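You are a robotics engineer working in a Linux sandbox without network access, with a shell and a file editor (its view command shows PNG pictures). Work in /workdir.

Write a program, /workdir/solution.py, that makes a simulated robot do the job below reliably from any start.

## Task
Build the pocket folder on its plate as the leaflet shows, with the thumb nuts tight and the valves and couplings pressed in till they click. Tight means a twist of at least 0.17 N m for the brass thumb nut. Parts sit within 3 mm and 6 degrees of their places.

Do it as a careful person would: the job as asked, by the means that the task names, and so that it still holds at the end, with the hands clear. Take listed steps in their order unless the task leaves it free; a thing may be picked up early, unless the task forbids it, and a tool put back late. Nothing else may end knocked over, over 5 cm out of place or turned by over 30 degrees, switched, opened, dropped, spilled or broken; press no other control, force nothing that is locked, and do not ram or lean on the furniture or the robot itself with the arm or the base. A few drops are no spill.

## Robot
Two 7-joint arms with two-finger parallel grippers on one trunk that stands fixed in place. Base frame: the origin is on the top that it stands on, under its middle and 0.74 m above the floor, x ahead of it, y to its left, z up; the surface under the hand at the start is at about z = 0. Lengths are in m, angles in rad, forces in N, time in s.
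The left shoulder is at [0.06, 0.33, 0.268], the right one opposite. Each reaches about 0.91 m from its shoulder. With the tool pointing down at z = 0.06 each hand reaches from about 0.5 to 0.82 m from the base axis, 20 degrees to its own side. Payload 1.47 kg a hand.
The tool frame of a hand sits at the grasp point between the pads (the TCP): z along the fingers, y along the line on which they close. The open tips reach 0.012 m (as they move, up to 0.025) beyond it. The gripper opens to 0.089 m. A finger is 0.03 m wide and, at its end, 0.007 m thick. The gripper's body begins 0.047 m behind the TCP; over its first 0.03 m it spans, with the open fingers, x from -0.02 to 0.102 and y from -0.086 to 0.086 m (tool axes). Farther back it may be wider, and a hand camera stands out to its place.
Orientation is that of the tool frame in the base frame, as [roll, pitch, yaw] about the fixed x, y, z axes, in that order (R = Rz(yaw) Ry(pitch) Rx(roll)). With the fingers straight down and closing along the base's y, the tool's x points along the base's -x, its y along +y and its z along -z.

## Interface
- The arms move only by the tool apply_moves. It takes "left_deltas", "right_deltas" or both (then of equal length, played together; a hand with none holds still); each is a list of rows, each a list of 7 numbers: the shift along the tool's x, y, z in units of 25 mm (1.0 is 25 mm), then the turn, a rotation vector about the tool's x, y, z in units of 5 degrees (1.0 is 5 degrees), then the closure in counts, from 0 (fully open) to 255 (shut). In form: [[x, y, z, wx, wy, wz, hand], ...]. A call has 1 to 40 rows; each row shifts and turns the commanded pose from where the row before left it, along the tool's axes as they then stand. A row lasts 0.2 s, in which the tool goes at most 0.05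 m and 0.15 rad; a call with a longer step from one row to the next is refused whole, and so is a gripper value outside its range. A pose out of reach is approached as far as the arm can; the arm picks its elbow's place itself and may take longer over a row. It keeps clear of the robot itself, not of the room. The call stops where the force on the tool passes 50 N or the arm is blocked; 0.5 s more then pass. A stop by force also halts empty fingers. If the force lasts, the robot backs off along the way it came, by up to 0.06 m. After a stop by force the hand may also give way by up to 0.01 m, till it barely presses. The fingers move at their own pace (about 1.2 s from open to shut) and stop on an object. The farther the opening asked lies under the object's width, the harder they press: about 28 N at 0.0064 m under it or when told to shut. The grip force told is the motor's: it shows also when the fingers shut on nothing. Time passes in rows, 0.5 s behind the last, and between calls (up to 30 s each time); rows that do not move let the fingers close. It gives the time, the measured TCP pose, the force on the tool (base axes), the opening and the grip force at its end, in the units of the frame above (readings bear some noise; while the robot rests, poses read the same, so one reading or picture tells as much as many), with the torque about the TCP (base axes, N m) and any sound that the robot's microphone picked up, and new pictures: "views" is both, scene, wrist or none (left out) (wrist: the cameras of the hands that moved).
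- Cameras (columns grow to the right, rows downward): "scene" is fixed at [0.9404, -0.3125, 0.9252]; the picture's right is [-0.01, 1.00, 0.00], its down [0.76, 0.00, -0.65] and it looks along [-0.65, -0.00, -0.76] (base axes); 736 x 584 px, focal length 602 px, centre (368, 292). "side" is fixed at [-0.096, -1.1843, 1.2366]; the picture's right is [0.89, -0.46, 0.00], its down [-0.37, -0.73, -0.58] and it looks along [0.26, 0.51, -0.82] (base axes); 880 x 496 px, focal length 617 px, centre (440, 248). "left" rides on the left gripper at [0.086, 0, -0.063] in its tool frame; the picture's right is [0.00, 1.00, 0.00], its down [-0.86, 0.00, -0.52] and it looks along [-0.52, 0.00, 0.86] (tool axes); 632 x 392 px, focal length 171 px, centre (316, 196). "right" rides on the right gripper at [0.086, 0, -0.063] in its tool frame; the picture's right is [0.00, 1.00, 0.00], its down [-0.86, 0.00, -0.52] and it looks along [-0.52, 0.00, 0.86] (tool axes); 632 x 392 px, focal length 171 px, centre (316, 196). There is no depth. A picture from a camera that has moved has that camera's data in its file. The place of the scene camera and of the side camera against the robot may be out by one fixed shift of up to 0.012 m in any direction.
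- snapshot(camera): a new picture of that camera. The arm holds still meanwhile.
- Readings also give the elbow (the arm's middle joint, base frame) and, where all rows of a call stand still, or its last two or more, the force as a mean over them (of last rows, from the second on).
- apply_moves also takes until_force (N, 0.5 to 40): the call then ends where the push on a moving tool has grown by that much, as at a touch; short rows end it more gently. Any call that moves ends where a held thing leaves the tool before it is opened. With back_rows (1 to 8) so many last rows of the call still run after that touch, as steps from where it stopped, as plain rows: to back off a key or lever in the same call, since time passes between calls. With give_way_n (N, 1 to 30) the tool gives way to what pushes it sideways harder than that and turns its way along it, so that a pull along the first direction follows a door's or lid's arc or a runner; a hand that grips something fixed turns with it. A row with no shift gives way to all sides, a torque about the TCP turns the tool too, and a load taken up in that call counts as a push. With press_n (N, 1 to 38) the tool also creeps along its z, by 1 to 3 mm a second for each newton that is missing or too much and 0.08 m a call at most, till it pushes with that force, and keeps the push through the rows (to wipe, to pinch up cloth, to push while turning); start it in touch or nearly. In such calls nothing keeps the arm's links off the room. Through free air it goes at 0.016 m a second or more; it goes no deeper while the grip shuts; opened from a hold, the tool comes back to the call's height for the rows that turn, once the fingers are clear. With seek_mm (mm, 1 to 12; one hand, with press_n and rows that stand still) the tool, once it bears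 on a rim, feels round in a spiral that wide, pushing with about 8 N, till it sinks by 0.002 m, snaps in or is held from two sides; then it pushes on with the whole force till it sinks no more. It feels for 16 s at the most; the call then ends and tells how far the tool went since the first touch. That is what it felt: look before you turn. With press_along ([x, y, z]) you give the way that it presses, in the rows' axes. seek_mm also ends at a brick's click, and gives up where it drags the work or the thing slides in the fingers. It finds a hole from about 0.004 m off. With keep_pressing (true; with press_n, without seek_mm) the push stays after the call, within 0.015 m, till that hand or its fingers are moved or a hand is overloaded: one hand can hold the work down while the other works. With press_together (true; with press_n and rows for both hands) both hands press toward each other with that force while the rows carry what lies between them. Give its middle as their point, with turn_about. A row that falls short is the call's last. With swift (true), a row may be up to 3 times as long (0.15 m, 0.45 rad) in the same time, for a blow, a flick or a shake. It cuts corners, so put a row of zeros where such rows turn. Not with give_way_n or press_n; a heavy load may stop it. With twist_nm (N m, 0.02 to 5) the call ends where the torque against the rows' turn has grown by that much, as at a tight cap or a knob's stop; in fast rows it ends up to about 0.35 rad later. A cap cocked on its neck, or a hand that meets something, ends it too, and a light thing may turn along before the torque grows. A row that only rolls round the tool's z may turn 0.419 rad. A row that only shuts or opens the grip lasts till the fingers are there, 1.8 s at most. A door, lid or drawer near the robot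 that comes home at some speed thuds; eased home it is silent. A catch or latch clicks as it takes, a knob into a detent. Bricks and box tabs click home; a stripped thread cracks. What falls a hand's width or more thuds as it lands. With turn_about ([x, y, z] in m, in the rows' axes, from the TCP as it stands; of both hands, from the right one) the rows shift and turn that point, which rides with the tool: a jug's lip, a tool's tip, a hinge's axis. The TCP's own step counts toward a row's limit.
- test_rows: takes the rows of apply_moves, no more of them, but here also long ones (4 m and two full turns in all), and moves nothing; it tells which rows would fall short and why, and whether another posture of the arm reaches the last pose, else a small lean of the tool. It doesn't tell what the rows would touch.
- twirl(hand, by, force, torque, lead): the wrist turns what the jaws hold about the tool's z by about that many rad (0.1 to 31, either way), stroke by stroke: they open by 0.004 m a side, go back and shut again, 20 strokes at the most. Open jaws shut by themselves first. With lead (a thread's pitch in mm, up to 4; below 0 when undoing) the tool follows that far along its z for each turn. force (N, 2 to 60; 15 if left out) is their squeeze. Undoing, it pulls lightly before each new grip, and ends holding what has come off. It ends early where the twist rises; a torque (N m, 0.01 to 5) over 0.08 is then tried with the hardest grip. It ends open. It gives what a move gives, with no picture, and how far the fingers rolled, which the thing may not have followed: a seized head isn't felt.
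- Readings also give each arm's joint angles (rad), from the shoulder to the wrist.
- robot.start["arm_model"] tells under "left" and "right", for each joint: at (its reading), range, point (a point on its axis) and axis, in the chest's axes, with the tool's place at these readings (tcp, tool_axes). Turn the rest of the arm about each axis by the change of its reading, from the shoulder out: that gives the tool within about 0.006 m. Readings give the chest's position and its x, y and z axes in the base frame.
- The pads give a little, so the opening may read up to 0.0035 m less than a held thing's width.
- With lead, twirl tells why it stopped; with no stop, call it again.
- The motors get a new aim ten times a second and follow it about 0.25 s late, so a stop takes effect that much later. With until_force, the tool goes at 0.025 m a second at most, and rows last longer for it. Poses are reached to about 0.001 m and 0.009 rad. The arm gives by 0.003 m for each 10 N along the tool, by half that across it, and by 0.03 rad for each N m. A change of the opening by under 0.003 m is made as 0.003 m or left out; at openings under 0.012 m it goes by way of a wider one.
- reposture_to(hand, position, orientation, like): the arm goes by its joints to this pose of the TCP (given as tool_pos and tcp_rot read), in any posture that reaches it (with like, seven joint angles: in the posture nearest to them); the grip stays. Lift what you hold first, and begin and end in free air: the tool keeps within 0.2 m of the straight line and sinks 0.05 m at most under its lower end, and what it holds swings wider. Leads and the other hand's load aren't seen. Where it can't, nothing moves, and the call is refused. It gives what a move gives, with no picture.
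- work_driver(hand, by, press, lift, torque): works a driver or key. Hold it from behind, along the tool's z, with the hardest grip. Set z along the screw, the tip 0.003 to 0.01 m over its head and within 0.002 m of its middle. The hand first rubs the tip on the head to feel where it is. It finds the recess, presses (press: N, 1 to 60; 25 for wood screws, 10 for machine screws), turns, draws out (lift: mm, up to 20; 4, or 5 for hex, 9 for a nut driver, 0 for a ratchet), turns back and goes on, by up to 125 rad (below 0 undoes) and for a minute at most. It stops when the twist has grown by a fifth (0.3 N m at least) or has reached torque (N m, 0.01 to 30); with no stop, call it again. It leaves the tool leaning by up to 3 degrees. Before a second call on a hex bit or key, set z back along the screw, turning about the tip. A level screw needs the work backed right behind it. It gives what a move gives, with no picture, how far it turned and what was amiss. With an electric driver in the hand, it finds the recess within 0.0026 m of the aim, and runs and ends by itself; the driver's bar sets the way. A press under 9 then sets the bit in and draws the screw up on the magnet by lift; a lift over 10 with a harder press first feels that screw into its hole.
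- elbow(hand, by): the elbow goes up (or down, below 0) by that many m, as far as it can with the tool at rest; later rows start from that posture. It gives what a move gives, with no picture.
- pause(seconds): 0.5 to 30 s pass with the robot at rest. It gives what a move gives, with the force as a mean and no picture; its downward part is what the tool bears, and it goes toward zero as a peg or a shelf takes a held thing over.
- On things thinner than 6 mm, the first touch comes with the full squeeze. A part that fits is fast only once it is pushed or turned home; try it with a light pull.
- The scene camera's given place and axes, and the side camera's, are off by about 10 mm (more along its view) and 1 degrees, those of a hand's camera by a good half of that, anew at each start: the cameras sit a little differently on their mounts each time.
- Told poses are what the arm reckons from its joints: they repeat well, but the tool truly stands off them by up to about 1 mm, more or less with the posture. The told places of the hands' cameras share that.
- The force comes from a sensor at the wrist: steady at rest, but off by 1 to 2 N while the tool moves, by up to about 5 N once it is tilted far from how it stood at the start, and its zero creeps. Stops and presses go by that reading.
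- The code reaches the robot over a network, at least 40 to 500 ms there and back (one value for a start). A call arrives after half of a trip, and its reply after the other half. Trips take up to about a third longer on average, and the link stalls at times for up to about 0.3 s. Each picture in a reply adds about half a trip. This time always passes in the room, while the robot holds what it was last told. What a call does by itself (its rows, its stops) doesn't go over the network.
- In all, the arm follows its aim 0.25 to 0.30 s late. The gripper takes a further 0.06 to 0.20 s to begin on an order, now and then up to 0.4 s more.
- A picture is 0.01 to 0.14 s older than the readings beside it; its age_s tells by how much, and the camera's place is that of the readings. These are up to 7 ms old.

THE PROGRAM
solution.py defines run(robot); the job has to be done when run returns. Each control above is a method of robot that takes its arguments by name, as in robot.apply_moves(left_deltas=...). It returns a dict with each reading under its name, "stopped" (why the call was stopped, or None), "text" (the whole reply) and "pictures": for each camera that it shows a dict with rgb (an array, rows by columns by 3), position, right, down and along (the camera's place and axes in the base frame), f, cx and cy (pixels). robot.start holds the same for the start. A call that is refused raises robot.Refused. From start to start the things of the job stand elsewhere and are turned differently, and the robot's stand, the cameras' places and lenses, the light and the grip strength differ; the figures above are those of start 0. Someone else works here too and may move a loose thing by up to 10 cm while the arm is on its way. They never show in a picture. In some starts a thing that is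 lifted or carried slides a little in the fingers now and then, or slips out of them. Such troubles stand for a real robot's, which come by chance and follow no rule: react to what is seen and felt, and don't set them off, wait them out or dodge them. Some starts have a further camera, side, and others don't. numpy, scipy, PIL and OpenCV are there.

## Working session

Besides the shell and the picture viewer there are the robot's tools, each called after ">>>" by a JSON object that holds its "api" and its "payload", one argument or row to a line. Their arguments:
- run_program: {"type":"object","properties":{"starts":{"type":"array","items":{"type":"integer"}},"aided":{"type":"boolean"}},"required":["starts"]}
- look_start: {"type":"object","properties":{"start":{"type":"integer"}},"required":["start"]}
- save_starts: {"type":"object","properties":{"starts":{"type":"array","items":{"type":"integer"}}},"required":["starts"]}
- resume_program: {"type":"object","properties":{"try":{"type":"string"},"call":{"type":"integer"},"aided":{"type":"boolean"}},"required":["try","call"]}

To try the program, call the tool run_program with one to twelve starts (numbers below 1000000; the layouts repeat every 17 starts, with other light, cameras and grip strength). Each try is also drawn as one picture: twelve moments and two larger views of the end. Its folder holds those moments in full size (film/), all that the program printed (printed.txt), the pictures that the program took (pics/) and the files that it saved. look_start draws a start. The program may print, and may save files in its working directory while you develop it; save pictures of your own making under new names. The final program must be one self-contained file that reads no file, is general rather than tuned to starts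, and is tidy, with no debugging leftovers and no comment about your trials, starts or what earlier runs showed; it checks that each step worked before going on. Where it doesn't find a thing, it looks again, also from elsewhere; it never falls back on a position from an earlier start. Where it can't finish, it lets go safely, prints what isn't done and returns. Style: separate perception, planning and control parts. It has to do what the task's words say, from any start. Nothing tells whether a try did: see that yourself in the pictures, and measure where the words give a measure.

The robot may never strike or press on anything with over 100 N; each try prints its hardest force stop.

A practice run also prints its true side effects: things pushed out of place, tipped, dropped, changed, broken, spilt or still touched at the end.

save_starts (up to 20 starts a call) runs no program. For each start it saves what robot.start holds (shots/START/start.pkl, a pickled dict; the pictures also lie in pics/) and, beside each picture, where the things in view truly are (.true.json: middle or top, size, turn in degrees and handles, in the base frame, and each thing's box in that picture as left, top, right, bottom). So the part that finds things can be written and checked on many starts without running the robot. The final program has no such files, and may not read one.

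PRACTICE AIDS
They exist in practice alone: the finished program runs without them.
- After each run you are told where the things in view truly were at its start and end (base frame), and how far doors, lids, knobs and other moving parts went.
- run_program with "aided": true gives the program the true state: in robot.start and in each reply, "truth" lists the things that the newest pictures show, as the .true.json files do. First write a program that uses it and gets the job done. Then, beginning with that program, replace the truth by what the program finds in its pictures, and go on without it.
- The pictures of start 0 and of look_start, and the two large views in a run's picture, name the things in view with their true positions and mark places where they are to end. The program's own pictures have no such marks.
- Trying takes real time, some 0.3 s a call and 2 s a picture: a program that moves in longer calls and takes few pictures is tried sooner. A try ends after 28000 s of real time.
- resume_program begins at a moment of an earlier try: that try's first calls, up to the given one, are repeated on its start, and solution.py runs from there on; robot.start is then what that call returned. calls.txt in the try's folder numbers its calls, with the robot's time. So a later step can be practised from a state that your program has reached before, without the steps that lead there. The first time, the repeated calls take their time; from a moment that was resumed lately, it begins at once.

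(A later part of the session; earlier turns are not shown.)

```bash
cd /workdir; cat src/a_geometry.py src/b_models.py
```

```text
"""Builds the pocket folder on its plate, step by step as the leaflet shows.

The file has six parts: geometry, models of the things, perception, planning,
control and the job itself.  Poses are 4 x 4 matrices, lengths are in metres.
"""

import functools
import itertools
from collections import namedtuple

import cv2
import numpy as np
from scipy import ndimage
from scipy.sparse.csgraph import dijkstra
from scipy.spatial import Delaunay
from scipy.spatial.transform import Rotation

MM = 0.001
DEG = np.pi / 180
X, Y, Z = np.eye(3)


# =============================================================================
# Geometry
# =============================================================================

def frame(rotation=np.eye(3), position=(0, 0, 0)):
    pose = np.eye(4)
    pose[:3, :3] = rotation
    pose[:3, 3] = position
    return pose


def shift(vector):
    return frame(position=vector)


def turn(axis, angle):
    return frame(Rotation.from_rotvec(np.asarray(axis, float) * angle).as_matrix())


def planar(x, y, yaw, z=0.0):
    return shift((x, y, z)) @ turn(Z, yaw)


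def twist(six):
    """The pose of a small shift (first three numbers) and turn (last three)."""
    return frame(Rotation.from_rotvec(six[3:]).as_matrix(), six[:3])


def untwist(pose):
    return np.r_[pose[:3, 3], Rotation.from_matrix(pose[:3, :3]).as_rotvec()]


def inverse(pose):
    return frame(pose[:3, :3].T, -pose[:3, :3].T @ pose[:3, 3])


def carry(pose, points):
    return np.asarray(points) @ pose[:3, :3].T + pose[:3, 3]


def raised(pose, height):
    return shift((0, 0, height)) @ pose


def place_of(pose):
    return pose[:3, 3]


def heading(vector):
    return np.arctan2(vector[1], vector[0])


def wrap(angle):
    return (angle + np.pi) % (2 * np.pi) - np.pi


def length(vectors):
    return np.linalg.norm(vectors, axis=-1)


def unit(vectors):
    vectors = np.asarray(vectors, float)
    return vectors / np.maximum(length(vectors), 1e-12)[..., None]


def lean_of(pose):
    """The angle between a pose's z axis and the vertical."""
    return np.arccos(np.clip(pose[2, 2], -1, 1))


def rectangle(x0, x1, y0, y1):
    return np.array([(x0, y0), (x1, y0), (x1, y1), (x0, y1)], float)


def circle(radius, centre=(0, 0), corners=20):
    angles = np.arange(corners) * 2 * np.pi / corners
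    return np.c_[np.cos(angles), np.sin(angles)] * radius + centre


def rounded(x0, x1, y0, y1, radius):
    centres = rectangle(x0 + radius, x1 - radius, y0 + radius, y1 - radius)
    arcs = np.roll(circle(radius, corners=8), 4, 0)
    return np.array([centre + arcs[(2 * i + k) % 8] for i, centre in enumerate(centres)
                     for k in range(3)])


def mirrored(half):
    """Closes the y > 0 half of an outline, given counter-clockwise."""
    return np.array(list(half) + [(x, -y) for x, y in reversed(half) if y], float)


class Boxes:
    """Boxes given by their poses and half sizes."""

    def __init__(self, poses, halves):
        self.poses, self.halves = poses, halves

    def __getitem__(self, index):
        return Boxes(self.poses[index], self.halves[index])

    @staticmethod
    def joined(groups):
        return Boxes(np.concatenate([np.zeros((0, 4, 4))] + [group.poses for group in groups]),
                     np.concatenate([np.zeros((0, 3))] + [group.halves for group in groups]))

    def at(self, poses):
        """These boxes carried by a pose, or by each of a stack of poses in turn."""
        moved = (np.reshape(poses, (-1, 1, 4, 4)) @ self.poses).reshape(-1, 4, 4)
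        return Boxes(moved, np.resize(self.halves, (len(moved), 3)))

    def floors(self):
        return self.poses[:, 2, 3] - (np.abs(self.poses[:, 2, :3]) * self.halves).sum(1)

    def distances(self, points):
        """From each box (rows) to each point (columns)."""
        local = (points - self.poses[:, None, :3, 3]) @ self.poses[:, :3, :3]
        return length(np.maximum(np.abs(local) - self.halves[:, None], 0))

    def gaps(self, others, limit):
        """For each box the gap to the nearest of the others, below 0 where they cut."""
        gaps = np.full(len(self.poses), limit)
        centres, radii = self.poses[:, :3, 3], length(self.halves)
        middle = centres.mean(0)
        others = others[others.distances(middle)[:, 0]
                        < (length(centres - middle) + radii).max() + limit]
        j, i = np.nonzero(others.distances(centres) < radii + limit)
        back = self.poses[i, :3, :3]
        theirs = others.poses[j, :3, :3].transpose(0, 2, 1) @ back
        offset = (others.poses[j, None, :3, 3] - centres[i, None]) @ back
        crossed = np.cross(np.eye(3)[:, None], theirs[:, None]).reshape(-1, 9, 3)
        crossed[length(crossed) < 1e-6] = X
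        axes = np.concatenate([np.zeros_like(theirs) + np.eye(3), theirs, unit(crossed)], 1)
        apart = (np.abs((axes * offset).sum(2)) - (np.abs(axes) * self.halves[i, None]).sum(2)
                 - (np.abs(axes @ theirs.transpose(0, 2, 1)) * others.halves[j, None]).sum(2))
        np.minimum.at(gaps, i, apart.max(1))
        return gaps


class Shape:
    """A thing's form: convex solids, and points on the edges a camera can see.

    The building methods take millimetres.  A weight tells how well an edge
    shows in pictures; edges of weight 0 only hide what lies behind them.
    """

    def __init__(self, spacing=1.5):
        self.spacing = spacing
        self._solids, self._boxes, self._rows = [], [], []

    def _edge(self, a, b, face_a, face_b, sharp, weight, painted=False):
        if weight:
            count = max(1, round(length(b - a) / self.spacing + 0.013))
            for share in (np.arange(count) + 0.5) / count:
                self._rows.append(np.r_[(a + share * (b - a)) * MM, unit(b - a),
                                        face_a, face_b, sharp, weight, painted])

    def loft(self, lower, upper, z0, z1, weight=1.0, rims=(1, 1), at=np.eye(4)):
        """A solid between two counter-clockwise outlines; rims weigh their creases."""
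        low = carry(at, np.c_[lower, np.full(len(lower), z0)])
        high = carry(at, np.c_[upper, np.full(len(upper), z1)])
        up = at[:3, 2]
        sides = unit(np.cross(np.roll(low, -1, 0) - low, high - low))
        for i, side in enumerate(sides):
            j = (i + 1) % len(sides)
            sharp = side @ sides[j] < 0.7
            self._edge(low[j], high[j], side, sides[j], 0.3 * sharp, weight)
            if rims[0] is not None:
                self._edge(low[i], low[j], side, -up, rims[0], weight)
            if rims[1] is not None:
                self._edge(high[i], high[j], side, up, rims[1], weight)
        normals = np.vstack([sides, -up, up])
        through = np.vstack([low, low[0], high[0]]) * MM
        self._solids.append((normals, (normals * through).sum(1), np.vstack([low, high]) * MM))
        both = np.vstack([lower, upper])
        least, most = np.r_[both.min(0), z0], np.r_[both.max(0), z1]
        self._boxes.append((frame(at[:3, :3], carry(at, (least + most) / 2) * MM),
                            (most - least) / 2 * MM))
        return self

    def block(self, x0, x1, y0, y1, z0, z1, **options):
        """A box that shows no edges."""
        return self.prism(rectangle(x0, x1, min(y0, y1), max(y0, y1)), z0, z1, weight=0, **options)

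    def prism(self, outline, z0, z1, **options):
        return self.loft(outline, outline, z0, z1, **options)

    def lathe(self, profile, centre=(0, 0), corners=20, **options):
        """A solid of revolution from (radius, z) pairs with z rising."""
        for (r0, z0), (r1, z1) in zip(profile, profile[1:]):
            if z1 > z0:
                self.loft(circle(r0, centre, corners), circle(r1, centre, corners),
                          z0, z1, **options)
        return self

    def mark(self, outline, z, weight=1.0, painted=False, at=np.eye(4)):
        """The rim of a hole, the border of a patch or a painted line on a top face."""
        points = carry(at, np.c_[outline, np.full(len(outline), z)])
        for a, b in zip(points, np.roll(points, -1, 0)):
            self._edge(a, b, at[:3, 2], at[:3, 2], 1, weight, painted)
        return self

    def done(self):
        rows = np.array(self._rows).reshape(-1, 15)
        self.points, self.tangents = rows[:, :3], rows[:, 3:6]
        self._face_a, self._face_b = rows[:, 6:9], rows[:, 9:12]
        self._sharp, self._weight = rows[:, 12], rows[:, 13]
        self.painted = rows[:, 14] > 0
        self.corners = np.vstack([solid[2] for solid in self._solids])
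        self.boxes = Boxes(*map(np.array, zip(*self._boxes)))
        self.middle = (self.corners.min(0) + self.corners.max(0)) / 2
        self.radius = length(self.corners - self.middle).max()
        return self

    def hides(self, eye, points, grown=-0.15 * MM):
        """Which points this shape hides from the eye, both in its own frame."""
        hidden = np.zeros(len(points), bool)
        rays = eye - points
        offsets = self.boxes.poses[:, None, :3, 3] - points
        shares = np.clip((offsets * rays).sum(2) / (rays ** 2).sum(1), 0, 1)
        close = length(offsets - shares[..., None] * rays) < length(self.boxes.halves)[:, None] + grown
        for i in np.flatnonzero(close.any(1)):
            normals, levels, _ = self._solids[i]
            slope = rays[close[i]] @ normals.T
            slope[np.abs(slope) < 1e-12] = 1e-12
            cut = (levels + grown - points[close[i]] @ normals.T) / slope
            enter = np.where(slope < 0, cut, 0).max(1, initial=0)
            leave = np.where(slope > 0, cut, 1).min(1, initial=1)
            hidden[close[i]] |= enter < leave
        return hidden

    def facing(self, eyes):
        """The weight of each edge point (columns) as it faces each eye (rows)."""
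        rays = np.reshape(eyes, (-1, 1, 3)) - self.points
        front_a = (rays * self._face_a).sum(2) > 0
        front_b = (rays * self._face_b).sum(2) > 0
        return self._weight * np.where(front_a != front_b, 1, self._sharp * front_a)


# =============================================================================
# Models
# =============================================================================

FULL_OPENING = 88.8 * MM
PAD_HALF = 15 * MM
FINGER_BOXES, VISIBLE_BOXES = 4, 8


def pointing(yaw, tilt=0.0):
    """The tool with its camera toward the yaw; with no tilt the fingers point straight down."""
    return turn(Z, yaw) @ turn(X, np.pi) @ turn(Y, tilt)


def tip_reach(opening):
    """How far the fingertips reach beyond the TCP; they swing on 55 mm links."""
    return np.sqrt(55 ** 2 - (opening / MM / 2 - 8.95) ** 2) * MM - 30 * MM


@functools.lru_cache(maxsize=None)
def _gripper(opening_mm):
    half, tip = opening_mm / 2, tip_reach(opening_mm * MM) / MM
    shape = Shape()
    for side in (1, -1):
        shape.block(-15, 15, side * half, side * (half + 7), tip - 12, tip)
        shape.block(-15, 15, side * half, side * (half + 14), tip - 40, tip - 12)
    for side in (1, -1):
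        shape.block(-18, 18, side * (half + 4), side * (half + 30), -47, tip - 34)
    wide = max(54, half + 45)
    shape.block(-28, 28, -wide, wide, -80, -45)
    shape.block(-41, 41, -52, 52, -175, -80)
    shape.block(-66, -35, -20, 20, -119, -71)
    shape.block(35, 100, -12, 12, -168, -88)
    shape.block(-18, 18, -18, 18, -18, 18, at=shift((93, 0, -75)) @ turn(Y, -31 * DEG))
    return shape.done()


def gripper(opening):
    """The gripper in its tool frame: the finger boxes come first, the camera comes last."""
    return _gripper(round(opening / MM * 2) / 2)


# The plate's frame has x toward the leaflet and its origin on the table.
PLATE_TOP = 14
POCKET = mirrored([(88, 66), (-20, 60), (-50, 0)])
KNOB_X = 28.3
BAR_OFFSET, CYLINDER_SPAN = 21, 66


def _fold_frames():
    """For each folded edge of the pocket a frame at its middle, with y pointing outward."""
    frames = []
    for a, b in zip(POCKET, POCKET[1:]):
        frames.append(planar(*(a + b) / 2 * MM, heading(a - b), PLATE_TOP * MM))
    return frames


TEMPLATE_SEAT = planar(KNOB_X * MM, 0, 0, PLATE_TOP * MM)
BAR_SEATS = [fold @ shift((0, BAR_OFFSET * MM, 0)) for fold in _fold_frames()]
CYLINDER_SEATS = [seat @ planar(0, CYLINDER_SPAN * MM, -90 * DEG) for seat in BAR_SEATS]
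BAR_HOLES = (32, 20, 20, 32)
MANIFOLD_SEAT = planar(124 * MM, 0, -90 * DEG, PLATE_TOP * MM)
NUT_SEAT = shift((0, 0, 30 * MM))
VALVE_SEAT = shift((33 * MM, 0, 30 * MM))
RED_SEAT, GREEN_SEAT = shift((-20 * MM, 0, 22 * MM)), shift((20 * MM, 0, 22 * MM))


def _plate():
    shape = Shape(4).prism(rectangle(-149, 149, -184, 184), 0, PLATE_TOP, rims=(0, 0))
    shape.mark(mirrored([(88.2, 66.25), (-20.2, 60.2), (-50.35, 0)]), PLATE_TOP, 2, painted=True)
    pins = [((64, y), 3, 9) for y in (36, -36)] + [((124, 48), 3, 15), ((124, -48), 4.5, 15)]
    for seat, hole in zip(BAR_SEATS, BAR_HOLES):
        pins += [(carry(seat, (x * MM, 0, 0))[:2] / MM, 3, 9) for x in (hole, -hole)]
    pins += [(place_of(seat)[:2] / MM, 3, 41) for seat in CYLINDER_SEATS]
    for centre, radius, height in pins:
        shape.prism(circle(radius, centre, 8), PLATE_TOP, PLATE_TOP + height, weight=0)
    return shape.done()


def _template():
    shape = Shape(3).prism(POCKET - (KNOB_X, 0), 0, 2, rims=(0, 0))
    shape.lathe([(7, 2), (7, 10)], rims=(0, 0), weight=0.5)
    shape.lathe([(11, 10), (11, 23), (9.5, 24.5)], rims=(0, 0))
    for y in (36, -36):
        shape.mark(circle(3.6, (64 - KNOB_X, y), 12), 2, 0.5)
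    return shape.done()


def _bar(half, hole):
    outline = np.array([(4 - half, -17), (half - 4, -17), (half, -8), (half, 11), (-half, 11),
                        (-half, -8)])
    shape = Shape().prism(outline, 0, 3, rims=(0, 0))
    shape.prism(rectangle(-11, 11, -11, 11), 3, 15, rims=(None, 0.3))
    shape.lathe([(2.9, 15), (2.9, 25.5), (2, 27)], corners=12, rims=(0, 0), weight=0.5)
    for x in (hole, -hole):
        shape.mark(circle(3.6, (x, 0), 16), 3, 0.6)
    return shape.done()


def _cylinder():
    shape = Shape().prism(rounded(-12.8, 42.9, -15, 15, 2), 0, 30, rims=(0, 0.2))
    shape.lathe([(2.5, 43), (2.5, 58)], corners=12, rims=(None, None), weight=0.4,
                at=shift((0, 0, 19.5)) @ turn(Y, 90 * DEG))
    shape.lathe([(8, 16.5), (8, 23.3)], (CYLINDER_SPAN, 0), rims=(0, 0.5), weight=0.6)
    shape.mark(circle(3.6, (CYLINDER_SPAN, 0), 16), 23.3, 0.6).mark(circle(3.6, corners=16), 30)
    return shape.mark(circle(3.25, (33, 0), 16), 30).mark(circle(5.75, (33, 0)), 30).done()


def _nut():
    shape = Shape(2).lathe([(7, 0), (7, 4)], weight=0)
    shape.lathe([(12.5, 4), (12.5, 14)], corners=32, rims=(0, 0.5))
    return shape.mark(circle(2.8, corners=16), 14).done()


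def _valve():
    shape = Shape().lathe([(1.5, -11), (2.4, -9.5), (2.4, 0)], corners=12, rims=(0, 0), weight=0.7)
    shape.lathe([(7, 0), (7, 15.7)], rims=(0.4, 0.4))
    return shape.lathe([(5.4, 15.7), (5.4, 24)], rims=(0, 0.3), weight=0.7).done()


def _coupling():
    shape = Shape().lathe([(2.8, -12.2), (3.75, -10.7), (3.75, 0)], corners=16, rims=(0, 0))
    shape.lathe([(8.7, 0), (8.7, 19.8)], corners=24, rims=(0.3, 0.3))
    return shape.lathe([(4.7, 19.8), (4.7, 29), (3.7, 32)], corners=16, rims=(0, 0)).done()


def _manifold():
    shape = Shape(2).prism(rounded(-62, 62, -15, 15, 3), 0, 22, rims=(0, 1), weight=0.6)
    for x, radius in ((-20, 12.45), (20, 12.45), (-20, 4.4), (20, 4.4), (-48, 3.5), (48, 5)):
        shape.mark(circle(radius, (x, 0), 32 if radius > 5 else 16), 22)
    return shape.done()


def _rack():
    shape = Shape(3).prism(rounded(-76, 76, -39, 39, 3), 0, 16, rims=(0, 0.3))
    for x in (-54.8, -18.3, 18.3, 54.8):
        shape.mark(circle(4.1, (x, 19.8), 12), 16)
    for x in (-25.4, 25.4):
        shape.mark(circle(5.1, (x, -18.8), 12), 16)
    return shape.done()


def _leaflet():
    """The leaflet on its stand: x points away from the plate, the origin is at its foot."""
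    page = shift((0, 0, -2)) @ turn(Z, -90 * DEG) @ turn(X, 60 * DEG)
    shape = Shape(8).prism(rectangle(-209, 209, 10, 308), -3, 0, at=page, weight=0.4, rims=(None, 0))
    for picture in ([(-174.5, 261.5), (-105, 244.5), (-125, 205.5), (-195, 223)],
                    [(-131.2, 95.7), (-40.3, 73.8), (-66, 22.2), (-159.7, 44.7)],
                    rectangle(59, 142, 22, 89)):
        shape.mark(np.array(picture), 0, at=page)
    shape.block(5, 200, -205, 205, 0, 6).block(85, 200, -150, 150, 0, 135)
    return shape.done()


def _foot():
    """The flange on which an arm stands, with its plugs."""
    shape = Shape().block(-92, -40, -28, 28, 15, 56)
    for angle in range(0, 180, 30):
        shape.block(-63, 63, -17, 17, 0, 11, at=turn(Z, angle * DEG))
    return shape.done()


def _mast_foot():
    """The foot of the mast between the arms, with its motor and bracket."""
    shape = Shape().block(-32, 32, -32, 32, 40, 88).block(-110, 71, -24, 24, 88, 108)
    for angle in range(0, 180, 30):
        shape.block(-47, 47, -12.5, 12.5, 0, 40, at=turn(Z, angle * DEG))
    return shape.done()


PLATE, LEAFLET, FOOT, MAST_FOOT = _plate(), _leaflet(), _foot(), _mast_foot()
UPRIGHT, LYING = np.eye(4), turn(Y, 90 * DEG)


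# Where the pads can take hold, in mm: the point between them, the axis along which they close,
# the width there, how far the hold reaches to either side, and how deep below the point the
# tips should go and may go.
Site = namedtuple("Site", "point axis width reach depth deepest cost", defaults=[0])


class Kind:
    """What the things of one kind share.

    tones: the colours that give it away; they show at the core points (mm).
    rests: the ways in which it lies on a flat top.
    entry: how far above its seat it first meets a pin or a hole (mm).
    chance: the evidence that clutter may give for it.
    """

    def __init__(self, name, count, shape, tones, core, sites=(), entry=0, rests=(UPRIGHT,),
                 is_round=False, chance=0.5):
        self.name, self.count, self.shape, self.tones = name, count, shape, tones
        self.core, self.sites, self.entry = np.array(core) * MM, sites, entry * MM
        self.is_round, self.chance = is_round, chance
        self.anchor = self.core.mean(0)
        self.rests = []
        for rest in rests:
            x, y, _ = carry(rest, self.anchor)
            self.rests.append(shift((-x, -y, -carry(rest, shape.corners)[:, 2].min())) @ rest)


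def _row(start, end):
    return np.linspace(start, end, 6)


def _ring(radius, x, z):
    return np.c_[circle(radius, (x, 0), 6), np.full(6, z)]


def _all_round(height, *sizes):
    return [Site((0, 0, height), (x, y, 0), *sizes) for x, y in circle(1, corners=12)[:6]]


def _bar_kind(name, half, hole):
    sites = [Site((0, 0, 10), Y, 22, 11, 5, 5.3), Site((0, 0, 10), X, 22, 11, 5, 5.3, 0.3)]
    return Kind(name, 2, _bar(half, hole), ["dark"], _row((6 - half, -7, 5), (half - 6, -7, 5)),
                sites, entry=9)


def _plug_kind(name, count, shape, tone, radius, body, stem):
    """A part that lies on its side and is pushed into its hole stem first."""
    least, most = shape.corners[:, 2].min() / MM, shape.corners[:, 2].max() / MM
    sites = [Site((0, 0, body / 2), Y, 2 * radius, body / 2, radius - 1.5, radius - 1.5),
             Site((0, 0, (least + most) / 2), Z, most - least, 2, 5, 5, 3)]
    core = _row((-0.57 * radius, 0, 0.25 * body), (-0.57 * radius, 0, 0.75 * body))
    return Kind(name, count, shape, [tone], core, sites, stem, [LYING], True, chance=0.3)


RACK = Kind("rack", 1, _rack(), ["wood"], _row((-60, 0, 16), (60, 0, 16)))
TEMPLATE = Kind("template", 1, _template(), ["dark"], _ring(5, 0, 19),
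                _all_round(17, 22, 2, 8, 12), entry=9)
LONG_BAR, SHORT_BAR = _bar_kind("long bar", 48, 32), _bar_kind("short bar", 28, 20)
CYLINDER = Kind("cylinder", 4, _cylinder(), ["blue"], _row((-7, 0, 22), (37, 0, 22)),
                [Site((17, 0, 20), Y, 30, 22, 9, 15)], entry=41)
NUT = Kind("thumb nut", 4, _nut(), ["brass", "light"], _ring(8, 0, 12),
           _all_round(9, 23.5, 2, 5.5, 7), entry=11, is_round=True)
VALVE = _plug_kind("valve", 4, _valve(), "light", 7, 15.7, 11)
MANIFOLD = Kind("manifold", 1, _manifold(), ["red"], _ring(8.5, -20, 22),
                [Site((0, 0, 13), Y, 30, 25, 7, 9)], entry=15)
RED_COUPLING, GREEN_COUPLING = (_plug_kind(f"{tone} coupling", 1, _coupling(), tone, 8.7, 19.8, 12.2)
                                for tone in ("red", "green"))
PLUGS = [VALVE, RED_COUPLING, GREEN_COUPLING]
KINDS = [RACK, TEMPLATE, LONG_BAR, SHORT_BAR, CYLINDER, NUT, MANIFOLD] + PLUGS


class Body:
    """A shape at a pose."""

    def __init__(self, shape, pose):
        self.shape, self.pose = shape, pose

    @property
    def middle(self):
        return carry(self.pose, self.shape.middle)

    @property
    def boxes(self):
        return self.shape.boxes.at(self.pose)

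    def hides(self, eye, points, grown=0.0):
        back = inverse(self.pose)
        return self.shape.hides(carry(back, eye), carry(back, points), grown)


class Thing(Body):
    """A part, with the evidence and pixel size of its best view and the support of all views."""

    def __init__(self, kind, pose, evidence=0.0, pixel=np.inf, support=0.0):
        super().__init__(kind.shape, pose)
        self.kind, self.evidence, self.pixel, self.support = kind, evidence, pixel, support
```

```bash
cd /workdir; cat src/c1_views.py src/c2_things.py
```

```text
# =============================================================================
# Perception
# =============================================================================

class TableGrid:
    """Square cells that cover the table round the robot; rows run along x."""

    LOW, HIGH = np.array([-0.36, -1.08]), np.array([0.88, 1.08])

    def __init__(self, cell, height, low=LOW, high=HIGH):
        self.cell = cell
        xs, ys = (np.arange(a, b, cell, dtype=np.float32) for a, b in zip(low, high))
        self.points = np.stack(np.meshgrid(xs, ys, np.float32(height), indexing="ij"), -1)[:, :, 0]


def camera_pose(picture):
    u, _, vt = np.linalg.svd(np.column_stack([picture[k] for k in ("right", "down", "along")]))
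    return frame(u @ vt, picture["position"])


class View:
    """A hand camera's picture, with the camera's pose and what the robot covers in it."""

    def __init__(self, picture, tool, opening, robot_balls, correction):
        self.colours = picture["rgb"].astype(np.float32)
        self.size = np.array(self.colours.shape[1::-1])
        self.focal, self.centre = picture["f"], np.array([picture["cx"], picture["cy"]])
        self.told, self.tool, self.opening = camera_pose(picture), tool, opening
        self._robot_depth = self._depth_of(robot_balls)
        self._fields = {}
        self.correct(correction)

    def correct(self, correction):
        """Sets how the camera truly sits against its told pose."""
        self.pose = self.told @ correction
        self.eye = place_of(self.pose)
        self._fingers = np.zeros(self.size[::-1], np.uint8)
        lattice = np.array(list(itertools.product(np.linspace(-1, 1, 5), repeat=3)))
        boxes = gripper(self.opening).boxes[:VISIBLE_BOXES].at(self.tool)
        for pose, half in zip(boxes.poses, boxes.halves):
            pixels, depths = self.project(carry(pose, lattice * half))
            hull = cv2.convexHull(np.round(pixels[depths > 0.01]).astype(np.int32))
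            cv2.fillConvexPoly(self._fingers, hull, 1)
        self._fingers = cv2.dilate(self._fingers, np.ones((3, 3))) > 0

    def _depth_of(self, balls, step=4):
        columns, rows = np.meshgrid(*(np.arange(step / 2, n + step, step) for n in self.size))
        rays = np.dstack([(np.dstack([columns, rows]) - self.centre) / self.focal,
                          np.ones_like(rows)]).astype(np.float32)
        centres = carry(inverse(self.told), balls[:, :3]).astype(np.float32)
        along = unit(rays).astype(np.float32) @ centres.T
        met = (along > 0) & (length(centres) ** 2 - along ** 2 < (balls[:, 3] + 0.008) ** 2)
        depth = np.where(met, along, 9).min(2) / length(rays)
        return np.kron(depth, np.ones((step, step)))

    def project(self, points):
        local = carry(inverse(self.pose), points)
        depths = np.maximum(local[..., 2], 1e-3)
        return self.centre + self.focal * local[..., :2] / depths[..., None], depths

    def shows(self, points):
        """Which points lie in the picture, not behind the robot."""
        pixels, depths = self.project(points)
        inside = ((pixels > 3) & (pixels < self.size - 3)).all(-1) & (depths > 0.02)
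        column, row = np.moveaxis(np.where(inside[..., None], pixels, 0).astype(int), -1, 0)
        return inside & ~self._fingers[row, column] & (depths < self._robot_depth[row, column])

    def pixel_size(self, points):
        """The width of a pixel at the points."""
        return self.project(points)[1] / self.focal

    def slant(self, points):
        return np.arccos(unit(self.eye - points)[..., 2])

    def sample(self, pixels, image=None, method=cv2.INTER_LINEAR):
        return cv2.remap(self.colours if image is None else image,
                         np.clip(pixels - 0.5, -9, 9999).astype(np.float32), None, method,
                         borderMode=cv2.BORDER_REPLICATE)

    def from_above(self, grid):
        """The colours on a grid, with the bare table as (1, 1, 1), and where they are known."""
        known = self.shows(grid.points)
        colours = self.sample(self.project(grid.points)[0])
        return colours / self.white, known

    def white(self):
        """The colour of the bare table."""
        pixels = self.colours[::3, ::3].reshape(-1, 3)
        light = pixels[pixels.min(1) > 0.75 * np.percentile(pixels.min(1), 92)]
        return np.median(light, 0)

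    def edge_field(self, level):
        """Per pixel how clearly an edge runs there, as a vector at twice its normal's angle."""
        if level not in self._fields:
            image = cv2.resize(self.colours / self.white, None, fx=0.5 ** level, fy=0.5 ** level,
                               interpolation=cv2.INTER_AREA)
            image = cv2.GaussianBlur(image, None, 0.6)
            gx, gy = (cv2.Scharr(image, -1, dx, 1 - dx) / 32 for dx in (1, 0))
            xx, yy, xy = (cv2.GaussianBlur(product.mean(2), None, 0.7)
                          for product in (gx * gx, gy * gy, gx * gy))
            floor = 0.012 ** 2 + 3 * np.percentile(xx + yy, 30)
            field = np.dstack([xx - yy, 2 * xy]) / (xx + yy + floor)[..., None]
            field[cv2.resize(self._fingers.astype(np.uint8), field.shape[1::-1]) > 0] = 0
            self._fields[level] = np.pad(field[1:-1, 1:-1], ((1, 1), (1, 1), (0, 0)))
        return self._fields[level]


class Outline:
    """The edge points of a shape that a view should show, and where they fall in it."""

    def __init__(self, view, shape, pose, others=()):
        self.view = view
        eye = carry(inverse(pose), view.eye)
        weights = shape.facing(eye)[0]
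        index = np.flatnonzero(weights)
        index = index[~shape.hides(eye, shape.points[index])]
        whole = weights[index].sum()
        index = index[view.shows(carry(pose, shape.points[index]))]
        for other in others:
            index = index[~other.hides(view.eye, carry(pose, shape.points[index]))]
        self.share = weights[index].sum() / whole
        self.local, self.painted = shape.points[index], shape.painted[index]
        points = carry(pose, self.local)
        self.pixels = view.project(points)[0]
        runs = view.project(points + 0.1 * MM * shape.tangents[index] @ pose[:3, :3].T)[0] \
            - self.pixels
        self.normals = unit(runs)[:, ::-1] * (1, -1)
        self.weights = weights[index] * np.minimum(length(runs) * 10 * shape.spacing, 3)

    def evidence(self):
        """How well the picture bears the edges out, from about 0 (not at all) to 1."""
        if not len(self.pixels):
            return 0.0
        field = self.view.sample(self.pixels[None], self.view.edge_field(0))[0]
        return (field * doubled(self.normals)).sum(1) @ self.weights / self.weights.sum()

    def snap(self, reach):
        """Moves each point to the edge that the picture has within reach, and weighs it anew."""
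        if not len(self.pixels):
            return self
        fine = max(1, round(reach / 5))
        steps = np.arange(-reach - 2 * fine, reach + 2.01 * fine, 0.25 * fine)
        across = self.pixels[:, None] + steps[:, None] * self.normals[:, None]
        along = self.normals[:, None, ::-1] * (0.7, -0.7) * fine
        profiles = sum(self.view.sample(across + k * along, method=cv2.INTER_CUBIC)
                       for k in (-1, 0, 1)) / (3 * self.view.white)
        profiles = ndimage.gaussian_filter1d(profiles, 1.5, axis=1)
        grey = profiles.mean(2)
        strength = np.where(self.painted[:, None],
                            grey[:, 8:-8] - (grey[:, :-16] + grey[:, 16:]) / 2,
                            length(profiles[:, 10:-6] - profiles[:, 6:-10]) / np.sqrt(3))
        before, here, after, steps = strength[:, :-2], strength[:, 1:-1], strength[:, 2:], steps[9:-9]
        peaks = np.where((here >= before) & (here > after), here, 0)
        best = np.arange(len(peaks)), (peaks * np.exp(-1.4 * (steps / reach) ** 2)).argmax(1)
        bend = np.minimum(before[best] - 2 * here[best] + after[best], -1e-6)
        offsets = steps[best[1]] + fine * np.clip((before[best] - after[best]) / bend, -1, 1) / 8
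        self.pixels = self.pixels + offsets[:, None] * self.normals
        self.weights = self.weights * np.clip((peaks[best] - 0.015) / 0.08, 0, 1)
        return self

    def equations(self, pose, about, spread):
        """The misfits in pixels, their weights, and their slopes for twists in the given frames."""
        points = carry(pose, self.local)
        pixels, depths = self.view.project(points)
        misfits = ((pixels - self.pixels) * self.normals).sum(1)
        outward = ((pixels - self.view.centre) * self.normals).sum(1)
        pulls = np.c_[self.view.focal * self.normals, -outward] / depths[:, None] \
            @ self.view.pose[:3, :3].T
        slopes = [np.c_[pulls @ axes[:3, :3], np.cross(points - place_of(axes), pulls) @ axes[:3, :3]]
                  for axes in about]
        return misfits, self.weights / (1 + (misfits / spread) ** 2) / EDGE_NOISE ** 2, np.hstack(slopes)


EDGE_NOISE = 0.9
ON_TABLE = np.array([20 * MM, 20 * MM, 0.2 * MM, 0.3 * DEG, 0.3 * DEG, 20 * DEG])


def doubled(normals):
    x, y = normals[..., 0], normals[..., 1]
    return np.stack([x * x - y * y, 2 * x * y], -1)


def fit(views, shape, pose, freedom=ON_TABLE, axes=None, reaches=(4, 2.5, 1.5), others=()):
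    """Refines a pose on the pictures' edges.

    The freedom tells how far it may well shift along and turn about the axes.
    """
    axes = shift(carry(pose, shape.middle)) if axes is None else axes
    local, six = inverse(axes) @ pose, np.zeros(6)
    for reach in reaches:
        outlines = [Outline(view, shape, pose, others).snap(reach) for view in views]
        for _ in range(3):
            moved = axes @ shift(six[:3])
            misfits, weights, slopes = (np.concatenate(part) for part in zip(
                *(outline.equations(pose, [moved], 0.35 * reach) for outline in outlines)))
            six -= np.linalg.solve(slopes.T * weights @ slopes + np.diag(freedom ** -2.0),
                                   slopes.T @ (weights * misfits) + six / freedom ** 2)
            pose = axes @ twist(six) @ local
    return pose


def calibrate(views, plate, plate_is_known=False):
    """Finds how a hand's camera truly sits, and the plate's pose, from views of the plate."""
    play = 0.5 * MM if plate_is_known else 0.05
    freedom = np.r_[play, play, 1e-5, 1e-4, 1e-4, 3 * play, [6 * MM] * 3, [0.6 * DEG] * 3]
    state, start = np.zeros(12), plate
    for reach in (12, 8, 5, 3, 2, 1.5):
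        for view in views:
            view.correct(twist(state[6:]))
        outlines = [Outline(view, PLATE, plate).snap(reach) for view in views]
        for _ in range(3):
            misfits, weights, slopes = (np.concatenate(part) for part in zip(
                *(outline.equations(plate, [plate, outline.view.pose], 0.3 * reach)
                  for outline in outlines)))
            slopes[:, 6:] *= -1
            state -= np.linalg.solve(slopes.T * weights @ slopes + np.diag(freedom ** -2.0),
                                     slopes.T @ (weights * misfits) + state / freedom ** 2)
            plate = start @ twist(state[:6])
            for view in views:
                view.pose = view.told @ twist(state[6:])
    for view in views:
        view.correct(twist(state[6:]))
    return twist(state[6:]), plate


def best_fit(view, shape, poses, **options):
    """Fits each of the poses; gives the best as (evidence, pose)."""
    fitted = [fit([view], shape, pose, **options) for pose in poses]
    return max(((Outline(view, shape, pose, options.get("others", ())).evidence(), pose)
                for pose in fitted), key=lambda pair: pair[0])


def find_plate(view):
    """The plate's pose from a view from high up, or None."""
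    grid = TableGrid(6 * MM, PLATE_TOP * MM)
    colours, known = view.from_above(grid)
    shade = cv2.GaussianBlur(np.log(colours.mean(2) + 0.05), None, 1.2)
    known = cv2.erode(known.astype(np.uint8), np.ones((5, 5)))
    slopes = np.dstack(np.gradient(shade)) * known[..., None]
    slopes /= length(slopes)[..., None] + 0.03
    half = PLATE.boxes.halves[0, :2] / grid.cell
    offsets = np.dstack(np.mgrid[-42:43, -42:43])
    guesses = []
    for yaw in np.arange(0, np.pi, 4 * DEG):
        axes = turn(Z, yaw)[:2, :2]
        local = offsets @ axes
        beyond = np.abs(local) - half
        rim = np.exp(-beyond ** 2) * (beyond[..., ::-1] < 0) * np.sign(local) @ axes.T
        score = sum(cv2.filter2D(slopes[..., k], -1, rim[..., k], borderType=cv2.BORDER_CONSTANT)
                    for k in (0, 1))
        guesses.append((score.max(), *grid.points.reshape(-1, 3)[score.argmax(), :2], yaw))
    _, x, y, yaw = max(guesses)
    loose = np.array([0.05, 0.05, 0.01, 1 * DEG, 1 * DEG, 0.3])
    evidence, pose = best_fit(view, PLATE, [planar(x, y, yaw), planar(x, y, yaw + np.pi)],
                              freedom=loose, reaches=(6, 4, 2))
    return evidence, planar(*place_of(pose)[:2], heading(pose[:3, 0]))


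def search(view, shape, poses, shifts, level):
    """A rough evidence for each of the poses (rows) with each of the shifts (columns)."""
    some = slice(None, None, len(shape.points) // 260 + 1)
    back = inverse(view.pose)
    shifts = (shifts @ back[:3, :3].T).astype(np.float32)
    eyes = [carry(inverse(pose), view.eye) for pose in poses]
    scores = []
    for pose, weights in zip(poses, shape.facing(eyes)[:, some]):
        seen = weights > 0
        points = carry(back @ pose, shape.points[some][seen])
        tangents = shape.tangents[some][seen] @ (back @ pose)[:3, :3].T
        runs = tangents[:, :2] - points[:, :2] * tangents[:, 2:] / points[:, 2:]
        weights = weights[seen] * length(runs)
        moved = points.astype(np.float32) + shifts[:, None]
        pixels = view.centre + view.focal * moved[..., :2] / np.maximum(moved[..., 2:], 0.01)
        field = view.sample(pixels * 0.5 ** level, view.edge_field(level))
        scores.append(field.reshape(len(shifts), -1)
                      @ (-doubled(unit(runs)) * weights[:, None]).ravel() / weights.sum())
    return np.array(scores)


def lattice(xs, ys):
    return np.array([(x, y, 0) for x in xs for y in ys])


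def refine_leaflet(views, pose):
    freedom = np.array([0.02, 0.02, 0.002, 0.2 * DEG, 1 * DEG, 0.2])
    return fit(views, LEAFLET, pose, freedom, pose, reaches=(8, 5, 3, 2))


def find_leaflet(views, plate):
    """The leaflet's pose behind the plate, with the evidence for it."""
    poses = [plate @ planar(0.24, 0, yaw) for yaw in np.arange(-20, 21, 2.5) * DEG]
    shifts = lattice(np.arange(-84, 110, 7), np.arange(-200, 201, 7)) * MM @ plate[:3, :3].T
    scores = sum(search(view, LEAFLET, poses, shifts, 2) for view in views)
    row, column = np.unravel_index(scores.argmax(), scores.shape)
    pose = refine_leaflet(views, shift(shifts[column]) @ poses[row])
    outlines = [Outline(view, LEAFLET, pose) for view in views]
    return np.average([outline.evidence() for outline in outlines],
                      weights=[outline.share + 1e-6 for outline in outlines]), pose


# For each tone: its strength in a colour, the size of its patches, and the least that counts.
TONES = {
    "blue": (lambda r, g, b: (b - r) / (r + g + b + 0.3), 34 * MM, 0.1),
    "red": (lambda r, g, b: (r - g - np.abs(g - b)) / (r + g + b + 0.3), 18 * MM, 0.05),
    "green": (lambda r, g, b: (g - np.maximum(r, b)) / (r + g + b + 0.3), 18 * MM, 0.04),
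    "wood": (lambda r, g, b: np.minimum((r - b) / (r + g + b + 0.3), 0.1), 90 * MM, 0.04),
    "dark": (lambda r, g, b: -np.log(np.maximum(r, np.maximum(g, b)) + 0.2), 28 * MM, 0.2),
    "brass": (lambda r, g, b: (np.minimum(r, g) - b) / (r + g + b + 0.3), 24 * MM, 0.04),
    "light": (lambda r, g, b: np.log((r + g + b) / 3 + 0.1), 13 * MM, 0.035),
}


def patches(colours, known, grid, tone):
    """The middles of the patches of a tone in a picture from above, the strongest first."""
    strength, size, least = TONES[tone]
    cells = size / grid.cell
    image = cv2.GaussianBlur(strength(*np.moveaxis(colours, 2, 0)).astype(np.float32), None, 0.7)
    image[~known] = strength(1.0, 1.0, 1.0)
    image = cv2.morphologyEx(image, cv2.MORPH_TOPHAT, np.ones((int(cells) * 2 + 1,) * 2))
    image = cv2.GaussianBlur(image, None, cells / 3.2)
    peaks = (image == ndimage.maximum_filter(image, int(cells / 2) * 2 + 1)) & (image > least) & known
    return grid.points[peaks][np.argsort(-image[peaks])].astype(float)


def guesses(view, kind, spot, floor):
    """The likeliest poses of a thing whose anchor shows at a spot."""
    pixel = view.pixel_size(spot)
    level = int(np.clip(np.log2(kind.shape.radius / pixel / 12), 0, 2))
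    step = pixel * 2 ** level
    reach = np.ceil(max(7 * MM, 0.65 * length(kind.core - kind.anchor).max()) / step)
    shifts = lattice(*[np.arange(-reach, reach + 1) * step] * 2)
    found = []
    for rest in kind.rests:
        height = floor + carry(rest, kind.anchor)[2]
        x, y, _ = spot + (view.eye - spot) * (height - spot[2]) / (view.eye[2] - spot[2])
        yaws = [0] if kind.is_round and abs(rest[2, 2]) > 0.9 else np.arange(0, 360, 7.5) * DEG
        poses = [planar(x, y, yaw, floor) @ rest for yaw in yaws]
        scores = search(view, kind.shape, poses, shifts, level)
        best = scores.max(1)
        tops = (best == ndimage.maximum_filter1d(best, 7, mode="wrap"))
        found += [(best[i], shift(shifts[scores[i].argmax()]) @ poses[i]) for i in np.flatnonzero(tops)]
    found.sort(key=lambda pair: -pair[0])
    return [pose for score, pose in found[:3] if score > max(0.27, 0.75 * found[0][0])]


def is_bare(colours):
    """Which of these colours may be the table's."""
    return (colours.min(-1) > 0.6) & (colours.min(-1) > 0.85 * colours.max(-1))


def stands_out(view, thing, tone, others, on_table):
    """Whether a thing's core has the tone and what lies round it has not."""
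    outward = np.c_[circle(1, corners=16), np.zeros(16)]
    corners = carry(thing.pose, thing.shape.corners)
    drop = (view.eye[2] - corners[:, 2].min() - MM) / (view.eye[2] - corners[:, 2:])
    shadow = view.eye + (corners - view.eye) * drop
    ring = shadow[(outward @ shadow.T).argmax(1)] + 5 * MM * outward
    along = np.r_[0, np.cumsum(length(np.roll(ring, -1, 0) - ring))]
    ring = np.column_stack([np.interp(np.arange(32) / 32 * along[-1], along[:-1], column,
                                      period=along[-1]) for column in ring.T])
    ring = ring[view.shows(ring)]
    for other in others:
        ring = ring[~other.hides(view.eye, ring)]
    core = carry(thing.pose, thing.kind.core)
    core = core[view.shows(core)]
    if len(ring) < 8 or len(core) < 4:
        return False
    around, inside = (view.sample(view.project(points)[0][None])[0] / view.white
                      for points in (ring, core))
    strength, _, least = TONES[tone]
    own = np.percentile(strength(*inside.T), 30)
    return (own > max(np.median(strength(*around.T)), strength(0.8, 0.8, 0.8)) + 0.7 * least
            and own > np.percentile(strength(*around.T), 85)
            and (not on_table or is_bare(around).mean() > 0.5))


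def recognise(view, kind, poses, tones, others):
    """The thing that shows at one of the poses, or None."""
    if not poses:
        return None
    evidence, pose = best_fit(view, kind.shape, poses, others=others)
    outline = Outline(view, kind.shape, pose, others)
    thing = Thing(kind, pose, evidence, view.pixel_size(carry(pose, kind.anchor)),
                  outline.weights.sum() * (evidence - kind.chance))
    on_table = thing.boxes.floors().min() < 5 * MM
    if evidence > kind.chance and outline.share > 0.55 \
            and any(stands_out(view, thing, tone, others, on_table) for tone in tones):
        return thing
    return None


def covers(eye, body, thing):
    """Whether a body takes the place of a thing's core, as seen from the eye."""
    return body.hides(eye, carry(thing.pose, thing.kind.core)).sum() >= 2


def detect(view, fixtures, low=TableGrid.LOW, high=TableGrid.HIGH):
    """The loose things that a view shows within a rectangle of the table."""
    grid = TableGrid(2 * MM, 10 * MM, low, high)
    colours, known = view.from_above(grid)
    table = cv2.blur((is_bare(colours) & known).astype(np.float32), (75, 75)) \
        > 0.3 * cv2.blur(known.astype(np.float32), (75, 75))
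    found = []
    for tone in TONES:
        spots = patches(colours, known & table, grid, tone)
        spots = spots[(view.pixel_size(spots) < 3.2 * MM) & (view.slant(spots) < 58 * DEG)]
        others = fixtures + [thing for thing in found if thing.evidence > thing.kind.chance + 0.12]
        for body in others:
            spots = spots[~body.hides(view.eye, spots - 3 * MM * Z, 1.5 * MM)]
        for spot, kind in itertools.product(spots[:10], KINDS):
            if tone in kind.tones:
                thing = recognise(view, kind, guesses(view, kind, spot, 0.0), [tone], others)
                found += [thing] if thing else []
    kept = []
    for thing in sorted(found, key=lambda thing: -thing.support):
        if not any(covers(view.eye, body, thing) for body in kept + fixtures) \
                and not any(covers(view.eye, thing, other) for other in kept):
            kept.append(thing)
    return kept
```

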